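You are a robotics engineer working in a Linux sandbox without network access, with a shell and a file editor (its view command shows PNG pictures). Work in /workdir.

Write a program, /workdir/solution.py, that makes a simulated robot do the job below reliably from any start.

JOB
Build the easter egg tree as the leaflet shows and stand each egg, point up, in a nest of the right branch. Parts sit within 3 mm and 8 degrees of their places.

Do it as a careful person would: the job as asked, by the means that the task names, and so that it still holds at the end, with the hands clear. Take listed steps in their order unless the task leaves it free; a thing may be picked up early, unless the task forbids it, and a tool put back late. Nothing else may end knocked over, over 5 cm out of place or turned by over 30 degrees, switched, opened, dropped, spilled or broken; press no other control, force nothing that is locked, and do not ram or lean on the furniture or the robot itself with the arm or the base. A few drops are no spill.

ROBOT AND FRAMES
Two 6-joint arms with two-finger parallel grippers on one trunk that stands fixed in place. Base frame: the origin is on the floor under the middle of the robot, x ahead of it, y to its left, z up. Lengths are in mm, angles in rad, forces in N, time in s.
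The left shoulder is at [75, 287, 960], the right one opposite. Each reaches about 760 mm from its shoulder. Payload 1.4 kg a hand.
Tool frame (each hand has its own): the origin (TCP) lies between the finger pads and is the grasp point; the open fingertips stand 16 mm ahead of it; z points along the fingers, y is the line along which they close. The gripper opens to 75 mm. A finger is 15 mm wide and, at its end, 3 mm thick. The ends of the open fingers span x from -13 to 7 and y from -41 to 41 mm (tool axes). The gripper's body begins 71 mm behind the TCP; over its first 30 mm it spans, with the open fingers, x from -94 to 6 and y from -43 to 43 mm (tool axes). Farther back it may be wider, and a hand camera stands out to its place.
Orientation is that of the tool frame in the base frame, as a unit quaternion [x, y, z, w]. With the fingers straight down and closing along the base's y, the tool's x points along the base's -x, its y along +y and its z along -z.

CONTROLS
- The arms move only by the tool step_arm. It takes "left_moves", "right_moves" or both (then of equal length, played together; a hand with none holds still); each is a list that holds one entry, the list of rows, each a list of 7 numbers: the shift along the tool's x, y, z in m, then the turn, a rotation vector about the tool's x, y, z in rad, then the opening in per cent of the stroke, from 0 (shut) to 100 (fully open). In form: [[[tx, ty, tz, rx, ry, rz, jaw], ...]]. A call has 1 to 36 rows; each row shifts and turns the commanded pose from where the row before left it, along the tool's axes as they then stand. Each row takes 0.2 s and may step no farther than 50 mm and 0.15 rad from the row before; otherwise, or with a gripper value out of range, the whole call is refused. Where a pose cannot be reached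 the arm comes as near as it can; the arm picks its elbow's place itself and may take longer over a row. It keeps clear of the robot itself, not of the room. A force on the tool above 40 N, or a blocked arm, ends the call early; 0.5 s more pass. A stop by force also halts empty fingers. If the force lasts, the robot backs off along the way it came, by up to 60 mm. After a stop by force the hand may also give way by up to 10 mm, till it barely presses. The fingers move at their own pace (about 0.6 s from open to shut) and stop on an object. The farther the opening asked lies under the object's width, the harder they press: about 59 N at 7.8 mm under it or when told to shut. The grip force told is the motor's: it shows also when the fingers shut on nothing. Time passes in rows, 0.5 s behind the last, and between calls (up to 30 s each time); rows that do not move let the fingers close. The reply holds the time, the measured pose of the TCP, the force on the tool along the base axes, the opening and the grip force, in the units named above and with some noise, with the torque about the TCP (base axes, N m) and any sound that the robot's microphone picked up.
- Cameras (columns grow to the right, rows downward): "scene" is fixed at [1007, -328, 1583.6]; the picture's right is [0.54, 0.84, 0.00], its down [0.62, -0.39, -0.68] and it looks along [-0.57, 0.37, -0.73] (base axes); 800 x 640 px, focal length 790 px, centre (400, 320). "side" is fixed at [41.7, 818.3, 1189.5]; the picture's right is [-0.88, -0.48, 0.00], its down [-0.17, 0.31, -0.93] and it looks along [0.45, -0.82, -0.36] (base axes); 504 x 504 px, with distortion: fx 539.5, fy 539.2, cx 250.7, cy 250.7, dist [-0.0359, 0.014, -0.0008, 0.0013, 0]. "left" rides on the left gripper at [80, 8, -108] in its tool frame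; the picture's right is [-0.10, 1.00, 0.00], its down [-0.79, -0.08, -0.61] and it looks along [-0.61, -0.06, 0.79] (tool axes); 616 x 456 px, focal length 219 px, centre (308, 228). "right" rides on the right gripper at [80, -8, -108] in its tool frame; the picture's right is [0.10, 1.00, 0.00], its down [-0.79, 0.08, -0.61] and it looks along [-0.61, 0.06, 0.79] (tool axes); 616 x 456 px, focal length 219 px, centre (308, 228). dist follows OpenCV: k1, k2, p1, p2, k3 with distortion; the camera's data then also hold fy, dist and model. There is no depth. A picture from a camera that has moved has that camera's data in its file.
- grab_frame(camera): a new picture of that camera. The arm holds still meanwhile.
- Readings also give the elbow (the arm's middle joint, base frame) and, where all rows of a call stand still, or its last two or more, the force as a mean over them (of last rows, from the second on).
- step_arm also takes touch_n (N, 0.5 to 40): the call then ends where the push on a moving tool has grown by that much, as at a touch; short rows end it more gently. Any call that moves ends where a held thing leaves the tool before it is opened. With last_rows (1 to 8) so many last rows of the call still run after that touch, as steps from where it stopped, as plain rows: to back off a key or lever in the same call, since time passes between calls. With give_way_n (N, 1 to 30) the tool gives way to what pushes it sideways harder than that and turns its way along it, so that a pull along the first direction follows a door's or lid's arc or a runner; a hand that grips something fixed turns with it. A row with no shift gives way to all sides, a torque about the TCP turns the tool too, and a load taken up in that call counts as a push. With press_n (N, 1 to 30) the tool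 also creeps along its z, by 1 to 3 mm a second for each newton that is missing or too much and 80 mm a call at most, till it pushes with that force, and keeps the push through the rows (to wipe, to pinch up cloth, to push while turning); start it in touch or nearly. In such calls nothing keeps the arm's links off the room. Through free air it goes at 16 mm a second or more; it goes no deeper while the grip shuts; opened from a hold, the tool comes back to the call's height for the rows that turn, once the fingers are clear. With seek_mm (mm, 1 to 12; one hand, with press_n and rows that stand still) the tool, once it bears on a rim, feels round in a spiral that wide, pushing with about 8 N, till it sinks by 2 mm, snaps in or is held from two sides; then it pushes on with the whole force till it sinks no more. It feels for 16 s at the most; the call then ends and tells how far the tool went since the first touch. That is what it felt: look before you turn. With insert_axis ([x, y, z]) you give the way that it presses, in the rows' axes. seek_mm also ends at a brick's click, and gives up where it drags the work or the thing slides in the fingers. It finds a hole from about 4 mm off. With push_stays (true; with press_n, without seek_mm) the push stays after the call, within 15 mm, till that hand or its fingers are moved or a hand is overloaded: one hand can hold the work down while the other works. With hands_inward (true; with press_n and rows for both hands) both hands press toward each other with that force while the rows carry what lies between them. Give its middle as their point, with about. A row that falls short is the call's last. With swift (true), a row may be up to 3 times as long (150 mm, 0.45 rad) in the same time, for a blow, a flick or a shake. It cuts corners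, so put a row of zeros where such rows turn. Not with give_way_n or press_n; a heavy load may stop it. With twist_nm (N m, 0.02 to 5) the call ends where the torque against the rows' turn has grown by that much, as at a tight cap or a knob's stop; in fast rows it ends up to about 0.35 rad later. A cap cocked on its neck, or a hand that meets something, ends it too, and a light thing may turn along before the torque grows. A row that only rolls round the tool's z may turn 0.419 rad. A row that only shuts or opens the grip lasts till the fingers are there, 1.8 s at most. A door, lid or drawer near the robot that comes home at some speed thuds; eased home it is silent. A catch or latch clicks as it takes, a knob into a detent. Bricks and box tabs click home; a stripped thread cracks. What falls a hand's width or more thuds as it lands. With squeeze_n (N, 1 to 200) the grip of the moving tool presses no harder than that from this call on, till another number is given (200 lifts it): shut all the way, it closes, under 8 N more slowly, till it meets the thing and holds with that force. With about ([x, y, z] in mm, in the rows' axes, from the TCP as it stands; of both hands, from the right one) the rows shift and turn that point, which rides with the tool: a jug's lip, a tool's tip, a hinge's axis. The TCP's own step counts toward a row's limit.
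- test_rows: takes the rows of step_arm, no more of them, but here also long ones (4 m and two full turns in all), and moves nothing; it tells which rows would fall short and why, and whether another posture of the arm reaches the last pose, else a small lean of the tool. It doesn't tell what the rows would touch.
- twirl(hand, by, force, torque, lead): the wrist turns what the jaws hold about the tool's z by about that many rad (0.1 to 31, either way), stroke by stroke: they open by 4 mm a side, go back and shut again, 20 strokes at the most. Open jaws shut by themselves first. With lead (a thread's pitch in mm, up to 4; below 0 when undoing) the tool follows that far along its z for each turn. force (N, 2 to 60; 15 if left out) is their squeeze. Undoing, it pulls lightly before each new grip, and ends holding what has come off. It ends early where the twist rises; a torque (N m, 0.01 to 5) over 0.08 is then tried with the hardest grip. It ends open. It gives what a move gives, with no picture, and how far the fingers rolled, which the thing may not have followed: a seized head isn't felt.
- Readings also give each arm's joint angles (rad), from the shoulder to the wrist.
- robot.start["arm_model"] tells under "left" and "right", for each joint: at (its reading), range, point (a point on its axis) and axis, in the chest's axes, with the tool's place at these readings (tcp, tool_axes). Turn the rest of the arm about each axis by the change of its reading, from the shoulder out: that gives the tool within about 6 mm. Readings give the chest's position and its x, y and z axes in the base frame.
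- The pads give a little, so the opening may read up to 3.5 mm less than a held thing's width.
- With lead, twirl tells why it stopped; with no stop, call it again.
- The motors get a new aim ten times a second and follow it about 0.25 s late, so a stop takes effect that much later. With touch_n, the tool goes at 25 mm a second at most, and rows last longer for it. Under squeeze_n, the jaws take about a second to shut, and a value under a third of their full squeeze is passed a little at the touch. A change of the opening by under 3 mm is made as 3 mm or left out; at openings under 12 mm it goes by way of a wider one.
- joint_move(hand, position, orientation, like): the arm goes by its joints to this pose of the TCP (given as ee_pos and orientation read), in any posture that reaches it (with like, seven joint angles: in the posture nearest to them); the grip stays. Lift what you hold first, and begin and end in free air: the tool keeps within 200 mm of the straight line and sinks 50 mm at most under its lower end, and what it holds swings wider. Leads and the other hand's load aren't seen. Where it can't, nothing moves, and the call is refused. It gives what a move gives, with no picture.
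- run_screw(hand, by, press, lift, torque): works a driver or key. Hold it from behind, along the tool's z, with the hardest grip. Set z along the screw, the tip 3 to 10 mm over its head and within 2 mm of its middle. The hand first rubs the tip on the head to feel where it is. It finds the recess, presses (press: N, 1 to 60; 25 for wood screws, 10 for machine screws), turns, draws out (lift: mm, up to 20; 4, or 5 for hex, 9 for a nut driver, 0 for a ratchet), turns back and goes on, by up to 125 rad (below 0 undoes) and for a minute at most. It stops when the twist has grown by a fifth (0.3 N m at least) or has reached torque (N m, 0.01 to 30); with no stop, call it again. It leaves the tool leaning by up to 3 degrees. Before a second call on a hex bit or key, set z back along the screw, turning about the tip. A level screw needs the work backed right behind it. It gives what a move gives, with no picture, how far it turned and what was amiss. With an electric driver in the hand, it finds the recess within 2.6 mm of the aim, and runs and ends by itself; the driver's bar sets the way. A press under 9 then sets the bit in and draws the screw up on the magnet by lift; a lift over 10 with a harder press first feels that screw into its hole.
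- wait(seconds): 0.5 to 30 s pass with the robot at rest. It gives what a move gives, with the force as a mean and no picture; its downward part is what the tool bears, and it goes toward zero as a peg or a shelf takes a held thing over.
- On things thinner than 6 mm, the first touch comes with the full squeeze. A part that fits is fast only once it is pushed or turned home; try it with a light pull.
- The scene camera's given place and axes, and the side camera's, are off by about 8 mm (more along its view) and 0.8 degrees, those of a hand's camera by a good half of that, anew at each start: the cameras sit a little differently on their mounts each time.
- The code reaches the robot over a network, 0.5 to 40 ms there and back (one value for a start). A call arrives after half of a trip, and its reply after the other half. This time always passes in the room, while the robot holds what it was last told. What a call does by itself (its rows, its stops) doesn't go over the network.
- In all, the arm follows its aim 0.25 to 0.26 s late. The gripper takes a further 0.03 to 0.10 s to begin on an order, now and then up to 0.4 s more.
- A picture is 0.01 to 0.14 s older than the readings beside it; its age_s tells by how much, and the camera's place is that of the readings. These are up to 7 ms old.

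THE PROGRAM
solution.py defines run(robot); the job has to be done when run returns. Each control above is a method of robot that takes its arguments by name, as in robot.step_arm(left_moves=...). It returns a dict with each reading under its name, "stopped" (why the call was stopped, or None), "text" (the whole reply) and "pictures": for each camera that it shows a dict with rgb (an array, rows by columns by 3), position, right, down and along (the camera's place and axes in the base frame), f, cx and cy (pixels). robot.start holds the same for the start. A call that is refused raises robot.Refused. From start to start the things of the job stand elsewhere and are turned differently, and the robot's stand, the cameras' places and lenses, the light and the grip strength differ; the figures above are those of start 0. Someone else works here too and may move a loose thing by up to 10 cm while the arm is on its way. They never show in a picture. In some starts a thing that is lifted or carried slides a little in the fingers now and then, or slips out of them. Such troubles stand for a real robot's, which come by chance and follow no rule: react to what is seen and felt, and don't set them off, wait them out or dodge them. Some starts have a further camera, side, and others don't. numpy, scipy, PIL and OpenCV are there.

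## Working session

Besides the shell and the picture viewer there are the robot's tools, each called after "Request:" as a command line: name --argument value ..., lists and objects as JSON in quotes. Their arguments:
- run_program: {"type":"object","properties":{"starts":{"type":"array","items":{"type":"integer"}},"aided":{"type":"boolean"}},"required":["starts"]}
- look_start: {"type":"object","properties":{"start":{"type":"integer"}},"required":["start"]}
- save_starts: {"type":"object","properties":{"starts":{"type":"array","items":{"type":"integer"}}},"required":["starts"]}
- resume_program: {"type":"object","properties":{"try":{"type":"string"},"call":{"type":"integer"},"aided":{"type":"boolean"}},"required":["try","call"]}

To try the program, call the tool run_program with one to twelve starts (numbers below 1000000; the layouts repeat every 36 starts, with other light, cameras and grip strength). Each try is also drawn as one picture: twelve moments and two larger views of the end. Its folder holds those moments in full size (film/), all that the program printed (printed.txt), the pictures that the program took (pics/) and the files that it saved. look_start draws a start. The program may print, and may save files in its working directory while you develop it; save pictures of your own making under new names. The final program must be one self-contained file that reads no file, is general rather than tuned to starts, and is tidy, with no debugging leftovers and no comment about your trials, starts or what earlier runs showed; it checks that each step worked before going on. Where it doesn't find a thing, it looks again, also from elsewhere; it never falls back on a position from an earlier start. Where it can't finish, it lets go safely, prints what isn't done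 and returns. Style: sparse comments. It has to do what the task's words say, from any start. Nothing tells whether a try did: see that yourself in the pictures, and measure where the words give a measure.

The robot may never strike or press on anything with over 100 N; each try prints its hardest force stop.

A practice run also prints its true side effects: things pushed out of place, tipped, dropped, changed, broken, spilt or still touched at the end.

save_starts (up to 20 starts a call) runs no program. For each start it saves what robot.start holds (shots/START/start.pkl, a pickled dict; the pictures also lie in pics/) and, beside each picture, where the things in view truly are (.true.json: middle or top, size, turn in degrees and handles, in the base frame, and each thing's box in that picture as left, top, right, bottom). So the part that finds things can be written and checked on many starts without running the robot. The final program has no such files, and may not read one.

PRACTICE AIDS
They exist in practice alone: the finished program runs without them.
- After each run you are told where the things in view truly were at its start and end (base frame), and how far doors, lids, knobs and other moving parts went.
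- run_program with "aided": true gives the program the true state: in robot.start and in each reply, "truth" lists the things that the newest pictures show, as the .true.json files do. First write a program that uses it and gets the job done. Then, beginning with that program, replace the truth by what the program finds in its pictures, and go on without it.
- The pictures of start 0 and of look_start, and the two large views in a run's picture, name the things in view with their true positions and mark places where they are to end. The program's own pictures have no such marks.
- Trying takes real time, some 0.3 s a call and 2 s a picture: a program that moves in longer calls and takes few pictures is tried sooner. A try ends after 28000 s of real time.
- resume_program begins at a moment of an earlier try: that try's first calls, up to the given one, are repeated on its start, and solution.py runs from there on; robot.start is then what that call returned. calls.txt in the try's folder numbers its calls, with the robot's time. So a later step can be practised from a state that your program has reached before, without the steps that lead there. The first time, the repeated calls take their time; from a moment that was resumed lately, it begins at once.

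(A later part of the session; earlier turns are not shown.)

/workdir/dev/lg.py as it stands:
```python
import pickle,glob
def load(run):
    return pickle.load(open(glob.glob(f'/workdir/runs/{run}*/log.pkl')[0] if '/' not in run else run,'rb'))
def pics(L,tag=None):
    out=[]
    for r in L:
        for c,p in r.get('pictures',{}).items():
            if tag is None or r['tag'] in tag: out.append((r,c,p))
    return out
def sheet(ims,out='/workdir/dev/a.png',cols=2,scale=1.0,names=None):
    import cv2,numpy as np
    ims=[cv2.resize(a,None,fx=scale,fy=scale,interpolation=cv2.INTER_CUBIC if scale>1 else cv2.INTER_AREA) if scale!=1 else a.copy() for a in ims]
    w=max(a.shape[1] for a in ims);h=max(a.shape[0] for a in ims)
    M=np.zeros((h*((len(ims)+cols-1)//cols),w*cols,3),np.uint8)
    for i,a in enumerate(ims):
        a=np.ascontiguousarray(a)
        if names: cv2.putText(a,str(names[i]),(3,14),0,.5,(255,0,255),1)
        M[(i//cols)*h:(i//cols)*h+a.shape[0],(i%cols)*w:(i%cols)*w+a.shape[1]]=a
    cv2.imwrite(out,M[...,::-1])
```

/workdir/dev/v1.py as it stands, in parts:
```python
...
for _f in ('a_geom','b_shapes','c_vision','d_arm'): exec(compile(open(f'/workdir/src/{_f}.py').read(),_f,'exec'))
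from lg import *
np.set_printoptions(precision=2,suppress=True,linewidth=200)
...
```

```bash
cd /workdir/dev; sed -i 's/^from lg import \*/import glob\nfrom lg import pics,sheet,load as loadlog/' v1.py; export OMP_NUM_THREADS=1; (python t16.py 0 2 4 7 9 11 13 15 > t16a.txt 2>&1 &); python t16.py 16 17 20 23 27 30 34 35; sleep 8; cat t16a.txt
```

```text
16  l [-5.  5.] board 169 0.88 hand 0.98 r [ 0. -5.] board 54 0.94 hand 0.95 | foot d3 lean 1/0 yaw -18 q1.24 | blue egg d6 lean 90/0 yaw 0 q1.35 7s
17  l [ 15. -15.] board 129 0.90 hand 0.98 r [  5. -20.] board 59 0.90 hand 0.98 | foot d9 lean 2/0 yaw -3 q1.18 | long branch d5 lean 1/0 yaw -0 q1.30 | middle branch d5 lean 1/0 yaw -1 q1.24 | short branch d5 lean 1/0 yaw -0 q1.32 | red egg d10 lean 85/0 yaw 0 q1.35 | red egg d50 lean 91/0 yaw 0 q0.67 | blue egg d4 lean 91/0 yaw 0 q1.74 | yellow egg d5 lean 0/0 yaw 0 q1.80 | yellow egg d9 lean 0/0 yaw 0 q1.83 | trunk piece d9 lean 0/0 yaw -2 q1.29 | trunk piece d9 lean 0/0 yaw 3 q1.15 | trunk piece d9 lean 0/0 yaw -14 q1.19 | NO bird 6s
20  l [ 5. 10.] board 134 0.93 hand 0.90 r [-10. -90.] board 68 0.75 hand 0.96 | foot d6 lean 2/0 yaw -0 q1.13 | long branch d169 lean 0/0 yaw 44 q0.84 | middle branch d11 lean 0/0 yaw 0 q1.03 | short branch d197 lean 1/0 yaw -42 q1.23 | NO red egg | NO red egg | blue egg d91 lean 0/0 yaw 0 q1.36 | NO blue egg | yellow egg d4 lean 96/0 yaw 0 q1.36 | yellow egg d502 lean 87/0 yaw 0 q1.07 | trunk piece d30 lean 0/0 yaw 28 q0.96 | trunk piece d276 lean 97/0 yaw 31 q0.99 | bird d365 lean 99/0 yaw 46 q0.74 9s
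23  l [  0. -10.] board 136 0.93 hand 0.93 r [ 5. 10.] board 123 0.93 hand 0.95 | foot d2 lean 2/0 yaw -18 q1.23 | yellow egg d5 lean 0/0 yaw 0 q1.46 6s
27  l [-20.  15.] board 116 0.80 hand 0.98 r [25. 15.] board 112 0.92 hand 0.94 | foot d11 lean 3/0 yaw 1 q0.86 | long branch d9 lean 0/0 yaw 1 q1.17 | middle branch d11 lean 1/0 yaw 1 q1.22 | short branch d11 lean 1/0 yaw 1 q1.17 | red egg d5 lean 98/0 yaw 0 q1.06 | red egg d2 lean 91/0 yaw 0 q1.04 | yellow egg d5 lean 93/0 yaw 0 q0.99 | trunk piece d5 lean 88/0 yaw -13 q0.86 | NO bird 6s
30  l [-20.  25.] board 123 0.92 hand 0.95 r [  10. -155.] board 92 0.47 hand 0.59 | foot d5 lean 1/0 yaw 16 q1.08 | long branch d8 lean 0/0 yaw 5 q0.90 | middle branch d100 lean 0/0 yaw 65 q0.86 | short branch d113 lean 0/0 yaw -70 q0.94 | red egg d3 lean 92/0 yaw 0 q1.62 | NO red egg | blue egg d8 lean 0/0 yaw 0 q0.92 | NO blue egg | yellow egg d101 lean 89/0 yaw 0 q1.20 | yellow egg d528 lean 91/0 yaw 0 q0.76 | trunk piece d4 lean 0/0 yaw 31 q0.94 | trunk piece d4 lean 0/0 yaw 4 q1.22 | trunk piece d13 lean 0/0 yaw -35 q0.66 | bird d142 lean 0/0 yaw -82 q0.58 9s
34  l [ 15. -45.] board 163 0.94 hand 0.98 r [-40.   0.] board 49 0.88 hand 0.94 | foot d1 lean 1/0 yaw 37 q1.32 | trunk piece d0 lean 1/0 yaw 11 q1.24 | NO bird 6s
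35  l [ 5. 15.] board 171 0.91 hand 0.96 r [-15.   0.] board 120 0.96 hand 0.98 | NO bird 6s
0  l [-20.  10.] board 150 0.93 hand 0.93 r [ 20. -20.] board 56 0.82 hand 0.95 | foot d4 lean 1/0 yaw 16 q1.12 | red egg d8 lean 0/0 yaw 0 q0.75 | red egg d17 lean 0/0 yaw 0 q1.52 | blue egg d5 lean 95/0 yaw 0 q1.64 | blue egg d13 lean 82/0 yaw 0 q1.16 | yellow egg d7 lean 87/0 yaw 0 q1.16 | trunk piece d12 lean 0/0 yaw -14 q0.97 | trunk piece d9 lean 0/0 yaw -14 q0.84 | trunk piece d13 lean 0/0 yaw 37 q0.86 | bird d218 lean 0/0 yaw 12 q0.66 8s
2  l [ 5. 10.] board 158 0.93 hand 0.95 r [-25. -20.] board 125 0.89 hand 0.97 | foot d2 lean 1/0 yaw 18 q1.25 | yellow egg d4 lean 84/0 yaw 0 q1.48 | trunk piece d2 lean 1/0 yaw 7 q1.13 6s
4  l [-20.   0.] board 121 0.93 hand 0.98 r [0. 5.] board 106 0.93 hand 0.97 | foot d3 lean 2/0 yaw 15 q1.23 | red egg d4 lean 0/0 yaw 0 q1.59 | blue egg d5 lean 93/0 yaw 0 q1.82 | yellow egg d4 lean 88/0 yaw 0 q1.56 | yellow egg d3 lean 90/0 yaw 0 q1.30 | bird d5 lean 1/0 yaw -2 q1.00 6s
7  l [ 5. 40.] board 139 0.87 hand 0.57 r [-40. -70.] board 68 0.66 hand 0.96 | foot d3 lean 2/0 yaw -18 q0.98 | long branch d82 lean 1/0 yaw 0 q0.90 | middle branch d89 lean 0/0 yaw -0 q0.93 | short branch d168 lean 0/0 yaw 1 q1.19 | red egg d6 lean 90/0 yaw 0 q1.50 | NO red egg | blue egg d75 lean 0/0 yaw 0 q1.55 | NO blue egg | yellow egg d494 lean 89/0 yaw 0 q1.37 | yellow egg d626 lean 86/0 yaw 0 q0.91 | trunk piece d19 lean 80/0 yaw 2 q1.28 | trunk piece d11 lean 0/0 yaw -2 q1.43 | trunk piece d274 lean 98/0 yaw -17 q0.99 | bird d280 lean 99/99 yaw 0 q0.72 8s
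9  l [-20. -55.] board 135 0.91 hand 0.96 r [-10. -10.] board 51 0.90 hand 0.98 | foot d5 lean 1/0 yaw 36 q1.20 | long branch d5 lean 0/0 yaw -1 q1.25 | middle branch d87 lean 0/0 yaw -0 q0.99 | short branch d83 lean 0/0 yaw 1 q1.19 | red egg d5 lean 0/0 yaw 0 q1.32 | red egg d9 lean 87/0 yaw 0 q1.20 | blue egg d7 lean 0/0 yaw 0 q1.38 | blue egg d6 lean 0/0 yaw 0 q1.38 | yellow egg d466 lean 94/0 yaw 0 q1.48 | trunk piece d5 lean 0/0 yaw -1 q1.29 | trunk piece d7 lean 87/90 yaw 0 q1.24 | trunk piece d5 lean 0/0 yaw 5 q0.86 | bird d261 lean 100/0 yaw -0 q0.75 7s
11  l [10.  5.] board 138 0.91 hand 0.95 r [ -35. -105.] board 58 0.60 hand 0.97 | foot d4 lean 2/0 yaw 0 q1.07 | red egg d6 lean 93/0 yaw 0 q1.14 | NO red egg | blue egg d83 lean 96/0 yaw 0 q1.19 | blue egg d79 lean 0/0 yaw 0 q1.28 | yellow egg d82 lean 0/0 yaw 0 q1.05 | trunk piece d14 lean 0/0 yaw 1 q0.75 | NO trunk piece | bird d516 lean 0/0 yaw -75 q0.56 9s
13  l [-15. -35.] board 161 0.91 hand 0.96 r [  0. -10.] board 126 0.97 hand 0.92 | NO bird 6s
15  l [ -5. -20.] board 172 0.94 hand 0.96 r [10. -5.] board 117 0.96 hand 0.98 | foot d1 lean 2/0 yaw -16 q1.24 | NO bird 6s
```

```bash
cd /workdir && ls && ls src dev runs && wc -l src/* && cat src/a_geom.py src/b_shapes.py
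```

```text
dev
pics
runs
shots
solution.py
src
start0
dev:
a.png
b.png
b_shapes_param.py
base0.py
base1.py
cal.py
cams.pkl
cams0.pkl
cams1.pkl
cams2.pkl
expA.py
fk.py
kin.py
leaf.png
lg.py
list.py
m_scene0.png
m_scene1.png
m_scene2.png
mont.py
px.pkl
t1.py
t10.py
t10.txt
t11.py
t12.py
t13.py
t14.py
t15.py
t16.py
t16a.txt
t2.py
t3.py
t4.py
t5.py
t6.py
t7.py
t7.txt
t8.py
t9.py
v0.py
v1.py

runs:
003_start0
004_start13
004_start2
004_start27
004_start4
005_start0
005_start1
005_start3
005_start6

src:
a_geom.py
b_shapes.py
c_vision.py
d_arm.py
   77 src/a_geom.py
  161 src/b_shapes.py
  278 src/c_vision.py
  212 src/d_arm.py
  728 total
from itertools import product
from types import SimpleNamespace

import cv2
import numpy as np
from scipy import ndimage
from scipy.linalg import block_diag
from scipy.spatial import ConvexHull, cKDTree
from scipy.spatial.transform import Rotation

DEG = np.pi / 180
UP = np.array([0.0, 0.0, 1.0])


# ---------------------------------------------------------------- poses

def turn(axis, angle):
    c, s = np.cos(angle), np.sin(angle)
    i, j = (axis + 1) % 3, (axis + 2) % 3
    R = np.eye(3)
    R[i, i] = R[j, j] = c
    R[j, i], R[i, j] = s, -s
    return R


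def pose(p=(0, 0, 0), R=np.eye(3)):
    T = np.eye(4)
    T[:3, :3], T[:3, 3] = R, p
    return T


def upright(p, yaw=0.0):
    return pose(p, turn(2, yaw))


def inv(T):
    return pose(-T[:3, :3].T @ T[:3, 3], T[:3, :3].T)


def apply(T, points):
    return np.asarray(points) @ T[:3, :3].T + T[:3, 3]


def rotvec(R):
    return Rotation.from_matrix(R).as_rotvec()


def screw(d):
    return pose(d[:3], Rotation.from_rotvec(d[3:]).as_matrix())


def twist(T):
    return np.r_[T[:3, 3], rotvec(T[:3, :3])]


def shifted(T, d):
    return pose(T[:3, 3] + d, T[:3, :3])


def lean(T):
    return np.arccos(np.clip(T[2, 2], -1, 1))


def heading(T):
    return np.arctan2(T[1, 0] - T[0, 1], T[0, 0] + T[1, 1])


def wrap(angle, period=2 * np.pi):
    return (angle + period / 2) % period - period / 2


def unit(v):
    return v / np.maximum(np.linalg.norm(v, axis=-1, keepdims=True), 1e-9)


def skew(v):
    return np.array([[0, -v[2], v[1]], [v[2], 0, -v[0]], [-v[1], v[0], 0]])


# ---------------------------------------------------------------- shapes (mm)

class Solid:
    """A convex piece of one stuff. Only its edges within the heights `span` are looked for in pictures."""

    def __init__(self, points, stuff, span=(-np.inf, np.inf)):
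        points = np.asarray(points, float)
        hull = ConvexHull(points)
        self.planes, face = np.unique(hull.equations.round(4), axis=0, return_inverse=True)
        i, k = np.nonzero((hull.neighbors > np.arange(len(face))[:, None]) & (face[hull.neighbors] != face[:, None]))
        self.ends = points[np.c_[hull.simplices[i, (k + 1) % 3], hull.simplices[i, (k + 2) % 3]]]
        self.faces = np.c_[face[i], face[hull.neighbors[i, k]]]
        self.sharp = self.planes[self.faces, :3].prod(1).sum(1) < 0.5
        self.triangles, self.normals = points[hull.simplices], hull.equations[:, :3]
        self.points, self.stuff, self.span = points[hull.vertices], STUFFS.index(stuff), span
        self.centre = (points.min(0) + points.max(0)) / 2
        self.radius = np.linalg.norm(points - self.centre, axis=1).max()

    def distance(self, points):
        return (points @ self.planes[:, :3].T + self.planes[:, 3]).max(1)


def box(x, y, z):
    return [(a, b, c) for a in x for b in y for c in z]


def lathe(profile, x=0.0, n=28):
    a = np.arange(n) * 2 * np.pi / n
    return np.concatenate([np.c_[x + r * np.cos(a), r * np.sin(a), np.full(n, z)] for r, z in profile])


def slab(outline, half):
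    return [(x, y, z) for x, z in outline for y in (-half, half)]


def peg(z0, z1):
    return Solid(box((-6.1, 6.1), (-6.1, 6.1), (z0, z1)), 'trunk')


def board_shape():
    rim = ((2.3, 0), (0.7, -0.7), (0, -2.3), (0, -9.5), (0.9, -11.3))
    return [Solid([p for cut, z in rim for p in box((cut - 149.8, 149.8 - cut), (cut - 370, 370 - cut), (z,))], 'board')]


def foot_shape():
    return [Solid(lathe([(60.8, 7.3), (59.5, 15.5), (29.3, FOOT_TOP)], n=48), 'foot'), peg(FOOT_TOP, 41.8),
            Solid(lathe([(67, 0), (67, 6.8)]), 'board', UNSEEN)]


def branch_shape(reach):
    return [Solid(box((21 - reach, reach - 21), (-12.3, 12.3), (0, BAR_TOP - 0.2)), 'branch')] + [
        Solid(lathe([(22.2, 0.6), (22.9, 6), (22.9, NEST_TOP)], x), 'nest') for x in (-reach, reach)]


def egg_shape(stuff):
    a = np.linspace(0.2, np.pi - 0.2, 13)
    width = 20.85 * np.sin(a) * (1 + 0.14 * np.cos(a) + 0.05 * np.cos(a) ** 2)
    return [Solid(lathe(zip(width, 27.4 - 28 * np.cos(a)), n=20), stuff, (10, 99))]


def bird_shape():
    tail = [(-24.5, 56.5), (-28.7, 50), (-19.5, 32), (-11, 42)]
    belly = [(-19.5, 32), (-10, 25), (0.8, 22.7), (10.5, 23.7), (21, 33), (5, 43.3), (-11, 42)]
    head = [(21, 33), (22.7, 47), (22, 54.5), (17, 59.7), (9.5, 54.5), (5, 43.3)]
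    beak = [(22.7, 47), (28, 51.5), (22, 54.5)]
    wing = [(-14.6, 38.7), (8.2, 33.5), (-3.1, 27.1)]
    return [Solid(lathe([(13.5, 0), (13.5, 21.8), (11.5, 24.3)]), 'bird'), Solid(slab(wing, 7.4), 'red')] + [
        Solid(slab(outline, 7.2), 'bird') for outline in (tail, belly, head, beak)]


def hand_shape(opening):
    solids = [Solid(box((-94, 6), (-46, 46), (-101, -68)), 'grip', UNSEEN),
              Solid(lathe([(33, -101), (33, -200)], -44, 8), 'grip', UNSEEN),
              Solid(box((-20, 92), (-20, 20), (-140, -103)), 'grip', UNSEEN)]
    for side in (-1, 1):
        rings = [box((back, 6.5), side * (opening / 2 + np.array([-0.4, thick])), (z,)) for z, back, thick in
                 ((14, -5.5, 2.2), (-11, -24.3, 6.4), (-37, -43, 16.7), (-58, -92, 24), (-80, -94, 24))]
        solids += [Solid(a + b, 'grip', (-28, 20)) for a, b in zip(rings, rings[1:])]
    return solids


# Log colour of each stuff beside that of the board (red over green, green over blue, brightness), and its spread.
COLOURS = {
    'table': ((-0.30, -0.11, -0.36), (0.04, 0.05, 0.3)),
    'board': ((0, 0, 0), (0.03, 0.045, 0.25)),
    'trunk': ((0.24, 0.12, -0.81), (0.06, 0.10, 0.3)),
    'foot': ((0.26, -0.07, -0.7), (0.12, 0.11, 0.3)),
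    'branch': ((-0.42, 0.10, -0.5), (0.11, 0.08, 0.35)),
    'nest': ((0.07, 0.37, -0.49), (0.05, 0.10, 0.3)),
    'red': ((0.65, -0.12, -0.6), (0.22, 0.12, 0.3)),
    'blue': ((-0.29, -0.61, -0.5), (0.11, 0.15, 0.3)),
    'yellow': ((0.10, 0.7, -0.3), (0.06, 0.3, 0.3)),
    'bird': ((-0.04, -0.02, 0.03), (0.03, 0.06, 0.25)),
    'grip': ((-0.10, -0.21, -0.95), (0.05, 0.08, 0.35)),
}
STUFFS = list(COLOURS)
UNSEEN = (0, 0)
FOOT_TOP, TRUNK_TOP, BAR_TOP, NEST_TOP = 26.0, 34.0, 12.0, 17.3
REACH = {'long branch': 110.0, 'middle branch': 85.0, 'short branch': 57.0}
SHAPES = {
    'board': board_shape(),
    'foot': foot_shape(),
    'trunk piece': [Solid(lathe([(13.55, 0), (13.55, TRUNK_TOP)]), 'trunk'), peg(TRUNK_TOP, 62)],
    'bird': bird_shape(),
    **{kind: branch_shape(reach) for kind, reach in REACH.items()},
    **{stuff + ' egg': egg_shape(stuff) for stuff in ('red', 'blue', 'yellow')},
}


class Body:
    """A pose on a parent (None: the room), with its covariance in the body's own axes."""

    def __init__(self, T, spread=(1, 1, 1, 1, 1, 1), parent=None):
        self.put(T, spread, parent)

    @property
    def T(self):
        return self.parent.T @ self.local if self.parent else self.local

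    def put(self, T, spread, parent=None):
        self.parent, self.local, self.cov = parent, inv(parent.T) @ T if parent else T, np.zeros((6, 6))
        self.loosen(spread)

    def loosen(self, spread):
        """Add doubt: mm along and degrees about the base axes."""
        R = np.kron(np.eye(2), self.T[:3, :3])
        self.cov = self.cov + R.T @ np.diag((np.array(spread) * np.repeat([1, DEG], 3)) ** 2) @ R

    def chain(self):
        return [self] + (self.parent.chain() if self.parent else [])


class Thing(Body):
    def __init__(self, kind, T, spread, parent=None):
        super().__init__(T, spread, parent)
        self.kind, self.solids = kind, SHAPES.get(kind)


def cast(things, eye, rays):
    """Where rays from the eye first meet the things: depth, index of the thing, stuff and surface normal."""
    n = len(rays)
    depth, owner, stuff, normal = np.full(n, 1e4), np.full(n, -1), np.zeros(n, int), np.zeros((n, 3))
    for index, thing in enumerate(things):
        T = thing.T
        origin, local = apply(inv(T), eye), rays @ T[:3, :3]
        for solid in thing.solids:
            to = solid.centre - origin
            near = np.flatnonzero(to @ to - np.maximum(local @ to, 0) ** 2 < solid.radius ** 2)
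            if not len(near):
                continue
            slope = local[near] @ solid.planes[:, :3].T
            t = -(solid.planes[:, :3] @ origin + solid.planes[:, 3]) / np.where(slope == 0, 1e-12, slope)
            enter = np.where(slope < 0, t, -np.inf)
            first = enter.max(1)
            hit = (first < np.where(slope < 0, np.inf, t).min(1)) & (first > 20) & (first < depth[near])
            k = near[hit]
            depth[k], owner[k], stuff[k] = first[hit], index, solid.stuff
            normal[k] = solid.planes[enter[hit].argmax(1), :3] @ T[:3, :3].T
    return depth, owner, stuff, normal
```

```bash
cd /workdir && cat src/c_vision.py
```

```text
# ---------------------------------------------------------------- seeing

def mode(samples, start, width):
    for _ in range(6):
        weight = np.exp(-0.5 * (((samples - start) / width) ** 2).sum(1))
        start = (weight @ samples + 2 * start) / (weight.sum() + 2)
    return start


class View:
    """A picture from a hand camera, whose pose is the body `eye`."""

    def __init__(self, picture, eye):
        self.eye, self.f = eye, picture['f']
        self.centre = np.array([picture['cx'], picture['cy']]) - 0.5
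        self.rgb = cv2.GaussianBlur(np.asarray(picture['rgb'], np.float32), (0, 0), 0.6)
        self.size = np.array(self.rgb.shape[1::-1])
        r, g, b = np.log(self.rgb + 8).transpose(2, 0, 1)
        self.tone = np.stack([r - g, g - b, (r + g + b) / 3], -1)

    def project(self, points):
        c = apply(inv(self.eye.T), points)
        return c[..., :2] / np.maximum(c[..., 2:], 1e-3) * self.f + self.centre

    def inside(self, u, border=0):
        return ((u >= border) & (u <= self.size - 1 - border)).all(-1)

    def cast(self, things, u):
        T = self.eye.T
        return cast(things, T[:3, 3], unit(np.c_[(u - self.centre) / self.f, np.ones(len(u))]) @ T[:3, :3].T)

    def grid(self, step):
        return np.mgrid[:self.size[1]:step, :self.size[0]:step][::-1].transpose(1, 2, 0)

    def at(self, image, u):
        u = np.rint(np.clip(u, 0, self.size - 1)).astype(int)
        return image[u[..., 1], u[..., 0]]

    def balance(self, things, board=None):
        """Rate each pixel as each stuff, with the board and the table setting the colours. Returns the board's."""
        u = self.grid(8).reshape(-1, 2)
        tones, on_board = self.at(self.tone, u), self.cast(things, u)[2] == STUFFS.index('board')
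        width, step = np.array([0.05, 0.07, 0.4]), np.array(COLOURS['table'][0])
        if board is None:
            fits = [np.exp(-0.5 * (((tones[:, None] - tones[on_board][::5] - d) / width) ** 2).sum(2)) for d in (0, step)]
            board = tones[on_board][::5][(fits[0][on_board].sum(0) * fits[1].sum(0)).argmax()]
        board = mode(tones[on_board], board, width)
        table = mode(tones[~on_board], board + step, width)
        light = table - step if np.mean(self.at(self.rgb, u)[on_board, 0] > 250) > 0.3 else board
        self.odds = np.empty((len(STUFFS),) + self.tone.shape[:2], np.float32)
        for i, (tone, spread) in enumerate(COLOURS.values()):
            middle = {'board': board, 'table': table, 'bird': board + tone}.get(STUFFS[i], light + tone)
            off = (self.tone - middle.astype(np.float32)) / np.float32(spread)
            self.odds[i] = (1 + np.einsum('ijk,ijk->ij', off, off) / 8) ** -5.5 / np.prod(spread) / 16
        return board

    def outline(self, things, wanted):
        """Points on the visible edges of the wanted things, their normals in the picture and the stuff on either side."""
        eye, parts = self.eye.T[:3, 3], []
        for thing in wanted:
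            T = thing.T
            origin = apply(inv(T), eye)
            for solid in thing.solids:
                front = (solid.planes[:, :3] @ origin + solid.planes[:, 3] > 0)[solid.faces]
                ends = solid.ends[(front[:, 0] != front[:, 1]) | (front.all(1) & solid.sharp)]
                gap = (6 if thing.kind == 'board' else 3) * max(np.linalg.norm(origin - solid.centre), 100) / self.f
                marks = np.r_[0, np.cumsum(np.linalg.norm(ends[:, 1] - ends[:, 0], axis=1))]
                along = np.arange(gap / 2, marks[-1], gap)
                k = np.searchsorted(marks, along) - 1
                way = unit(ends[k, 1] - ends[k, 0])
                x = ends[k, 0] + way * (along - marks[k])[:, None]
                rows = np.c_[x, apply(T, x), way @ T[:3, :3].T, np.full(len(x), things.index(thing))]
                parts.append(rows[(x[:, 2] > solid.span[0]) & (x[:, 2] < solid.span[1])])
        rows = np.concatenate(parts)
        rows = rows[self.inside(self.project(rows[:, 3:6]), 4)]
        local, world, way, owner = rows[:, :3], rows[:, 3:6], rows[:, 6:9], rows[:, 9].astype(int)
        u, far = self.project(world), np.linalg.norm(world - eye, axis=1)
        n = unit(self.project(world + 0.1 * way) - u) @ [[0, 1], [-1, 0]]
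        depth, met, stuff, normal = (a.reshape(3, len(u), *a.shape[1:])
                                     for a in self.cast(things, np.r_[u, u - 1.2 * n, u + 1.2 * n]))
        hidden = (depth[0] < far - 1) | ((met[1:] != owner) & (depth[1:] < far - 8)).any(0) | (met[1:] != owner).all(0)
        plain = (stuff[1] == stuff[2]) & ((normal[1] * normal[2]).sum(1) > 0.8) & (abs(depth[1] - depth[2]) < 8)
        keep = ~hidden & ~plain & (stuff[1:] != STUFFS.index('grip')).any(0)
        return SimpleNamespace(local=local[keep], owner=owner[keep], u=u[keep], n=n[keep], sides=stuff[1:, keep])

    def match(self, things, wanted, reach):
        """The outline, with the best edge within reach (pixels) across each point and how good that edge is."""
        m = self.outline(things, wanted)
        steps = np.arange(-reach - 5, reach + 5.1, 0.5)
        line = (m.u[:, None] + m.n[:, None] * steps[:, None]).astype(np.float32)
        m.goal, m.weight = m.u, np.zeros(len(m.u))
        if not len(line):
            return m
        beside = (m.n @ [[0, 1], [-1, 0]]).astype(np.float32)[:, None]
        rgb = sum(cv2.remap(self.rgb, line + k * beside, None, cv2.INTER_LINEAR, borderMode=cv2.BORDER_REPLICATE)
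                  for k in (-1, 0, 1)) / 3
        slope = np.linalg.norm(np.gradient(rgb, axis=1), axis=2) * 2
        pixel = np.rint(np.clip(line, 0, self.size - 1)).astype(int)
        first, second = (self.odds[side[:, None], pixel[..., 1], pixel[..., 0]] for side in m.sides)
        vote = ndimage.uniform_filter1d((first - second) / (first + second + 1), 7, axis=1)
        change = (np.roll(vote, 6, 1) - np.roll(vote, -6, 1)) / 2
        alike = np.isin(m.sides, [STUFFS.index('bird'), STUFFS.index('board')]).all(0) | (m.sides[0] == m.sides[1])
        trust = np.where(alike[:, None], 0.3 * (reach < 5), np.clip(change + 0.2 * (reach < 5), 0, 1))
        peak = (slope >= np.roll(slope, 1, 1)) & (slope >= np.roll(slope, -1, 1)) & (abs(steps) <= reach) & (slope > 2.5)
        merit = peak * trust * np.minimum(slope / 12, 1)
        j = np.clip((merit * slope ** 0.3 * np.exp(-0.5 * (steps / reach) ** 2)).argmax(1), 1, len(steps) - 2)
        a, b, c = (slope[np.arange(len(j)), j + k] for k in (-1, 0, 1))
        m.goal = m.u + m.n * (steps[j] + np.clip(0.25 * (a - c) / np.minimum(a - 2 * b + c, -1e-6), -1, 1))[:, None]
        m.weight = merit[np.arange(len(j)), j]
        return m


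def refine(views, things, free, reaches, wanted=None):
    """Move the free bodies until the things' outlines lie on the edges in the views.

    Returns, for each thing, how many outline points were in sight and which share of them found an edge.
    """
    priors = [(body.local, np.linalg.inv(body.cov)) for body in free]
    for reach in reaches:
        matches = [view.match(things, wanted or things, reach) for view in views]
        for tolerance in np.array([1, 0.7, 0.5, 0.4]) * reach / 4 + 0.3:
            H, g = block_diag(*[P for _, P in priors]), np.concatenate(
                [P @ twist(inv(body.local) @ rest) for body, (rest, P) in zip(free, priors)])
            poses = np.array([thing.T for thing in things])
            for view, m in zip(views, matches):
                world = np.einsum('nij,nj->ni', poses[m.owner, :3], np.c_[m.local, np.ones(len(m.local))])
                m.miss = ((m.goal - view.project(world)) * m.n).sum(1)
                c = apply(inv(view.eye.T), world)
                push = (np.c_[m.n, -(m.n * c[:, :2]).sum(1) / c[:, 2]] * view.f / c[:, 2:]) @ view.eye.T[:3, :3].T
                J = np.zeros((len(world), 6 * len(free)))
                for i, body in enumerate(free):
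                    sign = np.array([body in thing.chain() for thing in things])[m.owner] * 1.0 - (body is view.eye)
                    k, T = np.flatnonzero(sign), body.T
                    along = push[k] @ T[:3, :3] * sign[k, None]
                    J[k, 6 * i:6 * i + 6] = np.c_[along, np.cross(apply(inv(T), world[k]), along)]
                weight = m.weight / (1 + (m.miss / tolerance) ** 2) ** 2 / max(0.7, tolerance) ** 2
                H, g = H + J.T @ (J * weight[:, None]), g + J.T @ (weight * m.miss)
            for body, d in zip(free, np.linalg.solve(H, g).reshape(-1, 6)):
                body.local = body.local @ screw(d)
    cov = np.linalg.inv(H)
    for i, body in enumerate(free):
        body.cov = cov[6 * i:6 * i + 6, 6 * i:6 * i + 6]
    for view, m in zip(views, matches):
        view.last = m
    owner = np.concatenate([m.owner for m in matches])
    found = np.concatenate([(m.weight > 0.05) & (abs(m.miss) < 1) for m in matches])
    return {thing: ((owner == i).sum(), found[owner == i].sum() / max((owner == i).sum(), 1)) for i, thing in enumerate(things)}


# ---------------------------------------------------------------- finding

def resting(kind):
    """The ways a thing can rest on a level surface, as poses about a point of that surface."""
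    def spun(T, step, end=360):
        return [upright((0, 0, 0), yaw) @ T for yaw in np.arange(0, end, step) * DEG]

    if kind in REACH:
        return spun(np.eye(4), 4, 180)
    if kind == 'bird':
        sides = [pose((0, 30 * s, 13.5), turn(0, 99 * s * DEG)) for s in (-1, 1)]
        return spun(np.eye(4), 15) + spun(sides[0], 15) + spun(sides[1], 15)
    lying = pose((-24, 0, 13.5 if kind == 'trunk piece' else 21), turn(1, np.pi / 2))
    return [np.eye(4)] + ([] if kind == 'foot' else spun(lying, 15))


def skin(kind):
    """Points spread over a thing's surface, with their normals, the area each stands for and their stuff."""
    rng, parts = np.random.default_rng(0), []
    solids = [solid for solid in SHAPES[kind] if solid.span != UNSEEN]
    for solid in solids:
        t = solid.triangles
        area = np.linalg.norm(np.cross(t[:, 1] - t[:, 0], t[:, 2] - t[:, 0]), axis=1) / 2
        k = rng.choice(len(t), 400, p=area / area.sum())
        points = np.einsum('nk,nkj->nj', rng.dirichlet([1, 1, 1], 400), t[k])
        bare = np.flatnonzero(np.all([other is solid or other.distance(points) > 0.05 for other in solids
                                      if other is not solid] + [np.ones(400, bool)], 0))
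        few = bare[:180 // len(solids)]
        parts.append((points[few], solid.normals[k[few]], np.full(len(few), area.sum() * len(bare) / 400 / len(few)),
                      np.full(len(few), solid.stuff)))
    return [np.concatenate(a) for a in zip(*parts)]


def gains(view, things):
    """For every third pixel: how much better each stuff explains it than the things do, and their depth."""
    u = view.grid(3)
    depth, _, stuff, _ = view.cast(things, u.reshape(-1, 2))
    odds, stuff = view.odds[:, ::3, ::3], stuff.reshape(u.shape[:2])
    known = np.where(stuff < 2, odds[:2].max(0), np.take_along_axis(odds, stuff[None], 0)[0])
    return np.clip(np.log((odds + 1) / (known + 1)), -2.5, 2.5), depth.reshape(u.shape[:2])


def evidence(views, maps, surface, T, shifts):
    """How much a thing posed at T and moved by each of the shifts adds to explaining the views."""
    points, normals, area, stuff = surface
    points, normals, total = apply(T, points), normals @ T[:3, :3].T, 0
    for view, (gain, depth) in zip(views, maps):
        to_eye = view.eye.T[:3, 3] - points - shifts[:, None]
        far = np.linalg.norm(to_eye, axis=2)
        pixels = area * np.maximum((to_eye * normals).sum(2), 0) * view.f ** 2 / far ** 3
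        u = view.project(points + shifts[:, None])
        col, row = np.moveaxis(((np.clip(u, 0, view.size - 3) + 1.5) / 3).astype(int), 2, 0)
        total = total + (gain[stuff, row, col] * pixels * view.inside(u) * (depth[row, col] > far - 6)).sum(1)
    return total


def candidates(views, things, kind, spots, count=4):
    """The likeliest resting poses of one more thing of this kind, among the spots, with their evidence."""
    maps, surface, rests = [gains(view, things) for view in views], skin(kind), resting(kind)
    stuff, height = (STUFFS.index('red'), 28) if kind == 'bird' else (SHAPES[kind][0].stuff, 16)
    hint = 0
    for view, (gain, _) in zip(views, maps):
        near = ndimage.maximum_filter(gain[stuff], 3) if kind == 'bird' else ndimage.uniform_filter(gain[stuff], 3)
        u = view.project(spots + UP * height)
        hint = hint + np.maximum(near[tuple((np.clip(u, 0, view.size - 1)[:, ::-1] / 3).astype(int).T)], 0) * view.inside(u)
    spots = spots[np.argsort(-hint)[:max(min((hint > 0.5).sum(), 900), 1)]]
    scores = np.array([evidence(views, maps, surface, T, spots) for T in rests])
    ways = np.array([T[:3, 2] if kind != 'bird' else T[:3, 0] + 2 * T[:3, 1] for T in rests])
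    found = []
    for _ in range(count):
        i, j = np.unravel_index(scores.argmax(), scores.shape)
        if scores[i, j] > max(0, 0.3 * found[0][1] if found else 0):
            found.append((shifted(rests[i], spots[j]), scores[i, j]))
        scores[np.ix_(np.linalg.norm(ways - ways[i], axis=1) < 1.2, np.linalg.norm(spots - spots[j], axis=1) < 25)] = 0
    return found


def fit_alone(views, things, thing, T, spread, reaches):
    """Fit one thing from the pose T; returns how well its outline is borne out, its pose and covariance."""
    thing.put(T, spread, thing.parent)
    seen, share = refine(views, things, [thing], reaches, [thing])[thing]
    sharpness = sum((view.last.weight * np.exp(-2 * view.last.miss ** 2)).sum() for view in views) / max(seen, 1)
    return share + sharpness, thing.local, thing.cov


def fit_spin(views, things, thing, spread):
    """Fit a thing with a square peg, trying the turns about its own axis that the outline could mistake."""
    T = thing.T
    _, thing.local, thing.cov = max((fit_alone(views, things, thing, T @ upright((0, 0, 0), a * DEG), spread, (3, 2, 1.5))
                                     for a in (0, 18, -18, 36, -36)), key=lambda fit: fit[0])


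def find(views, things, kind, spots):
    """One more thing of this kind as the views show it, or None."""
    thing, fits = Thing(kind, np.eye(4), np.ones(6)), []
    found = candidates(views, things, kind, spots)
    for T, score in found:
        spread = (5, 5, 2, 10, 10, 10) if lean(T) > 1 else (5, 5, 1, 1, 1, 10)
        quality, T, _ = fit_alone(views, things + [thing], thing, T, spread, (8, 4, 2, 1.5))
        fits.append((quality * score ** (0.2 if kind == 'bird' else 0.6), quality, T, spread))
    if not fits or max(fits, key=lambda fit: fit[0])[1] < 0.5:
        return None
    _, thing.quality, T, spread = max(fits, key=lambda fit: fit[0])
    thing.put(T, spread)
    if kind in ('foot', 'trunk piece'):
        fit_spin(views, things + [thing], thing, spread)
    return thing


def find_board(view, level):
    """Where a level board at this height best lies between table on all sides, as the view shows it."""
    area = Thing('board', upright((450, 0, level)), np.ones(6))
    area.solids = [Solid(box((-250, 250), (-600, 600), (-1, 0)), 'board')]
    tone = view.balance([area])
    cells = np.mgrid[50:950:5, -800:800:5].transpose(1, 2, 0)
    u = view.project(np.dstack([cells, np.full(cells.shape[:2], level)]))
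    table, board = view.at(view.odds[0], u), view.at(view.odds[1], u)
    vote = np.float32((board - table) / (board + table + 1) * view.inside(u))
    best = []
    for yaw in np.arange(-9, 10, 3) * DEG:
        off = abs(np.mgrid[-230:231:5, -440:441:5].transpose(1, 2, 0) @ turn(2, yaw)[:2, :2]) - (150, 370)
        edge = off.max(2)
        score = cv2.filter2D(vote, -1, np.float32(np.where(edge < 0, 0.3 + 0.7 * (edge > -40), -1.0 * (edge < 40))),
                             borderType=cv2.BORDER_CONSTANT)
        best.append((score.max(), yaw, *cells.reshape(-1, 2)[score.argmax()]))
    _, yaw, x, y = max(best)
    return upright((x, y, level), yaw), tone
```

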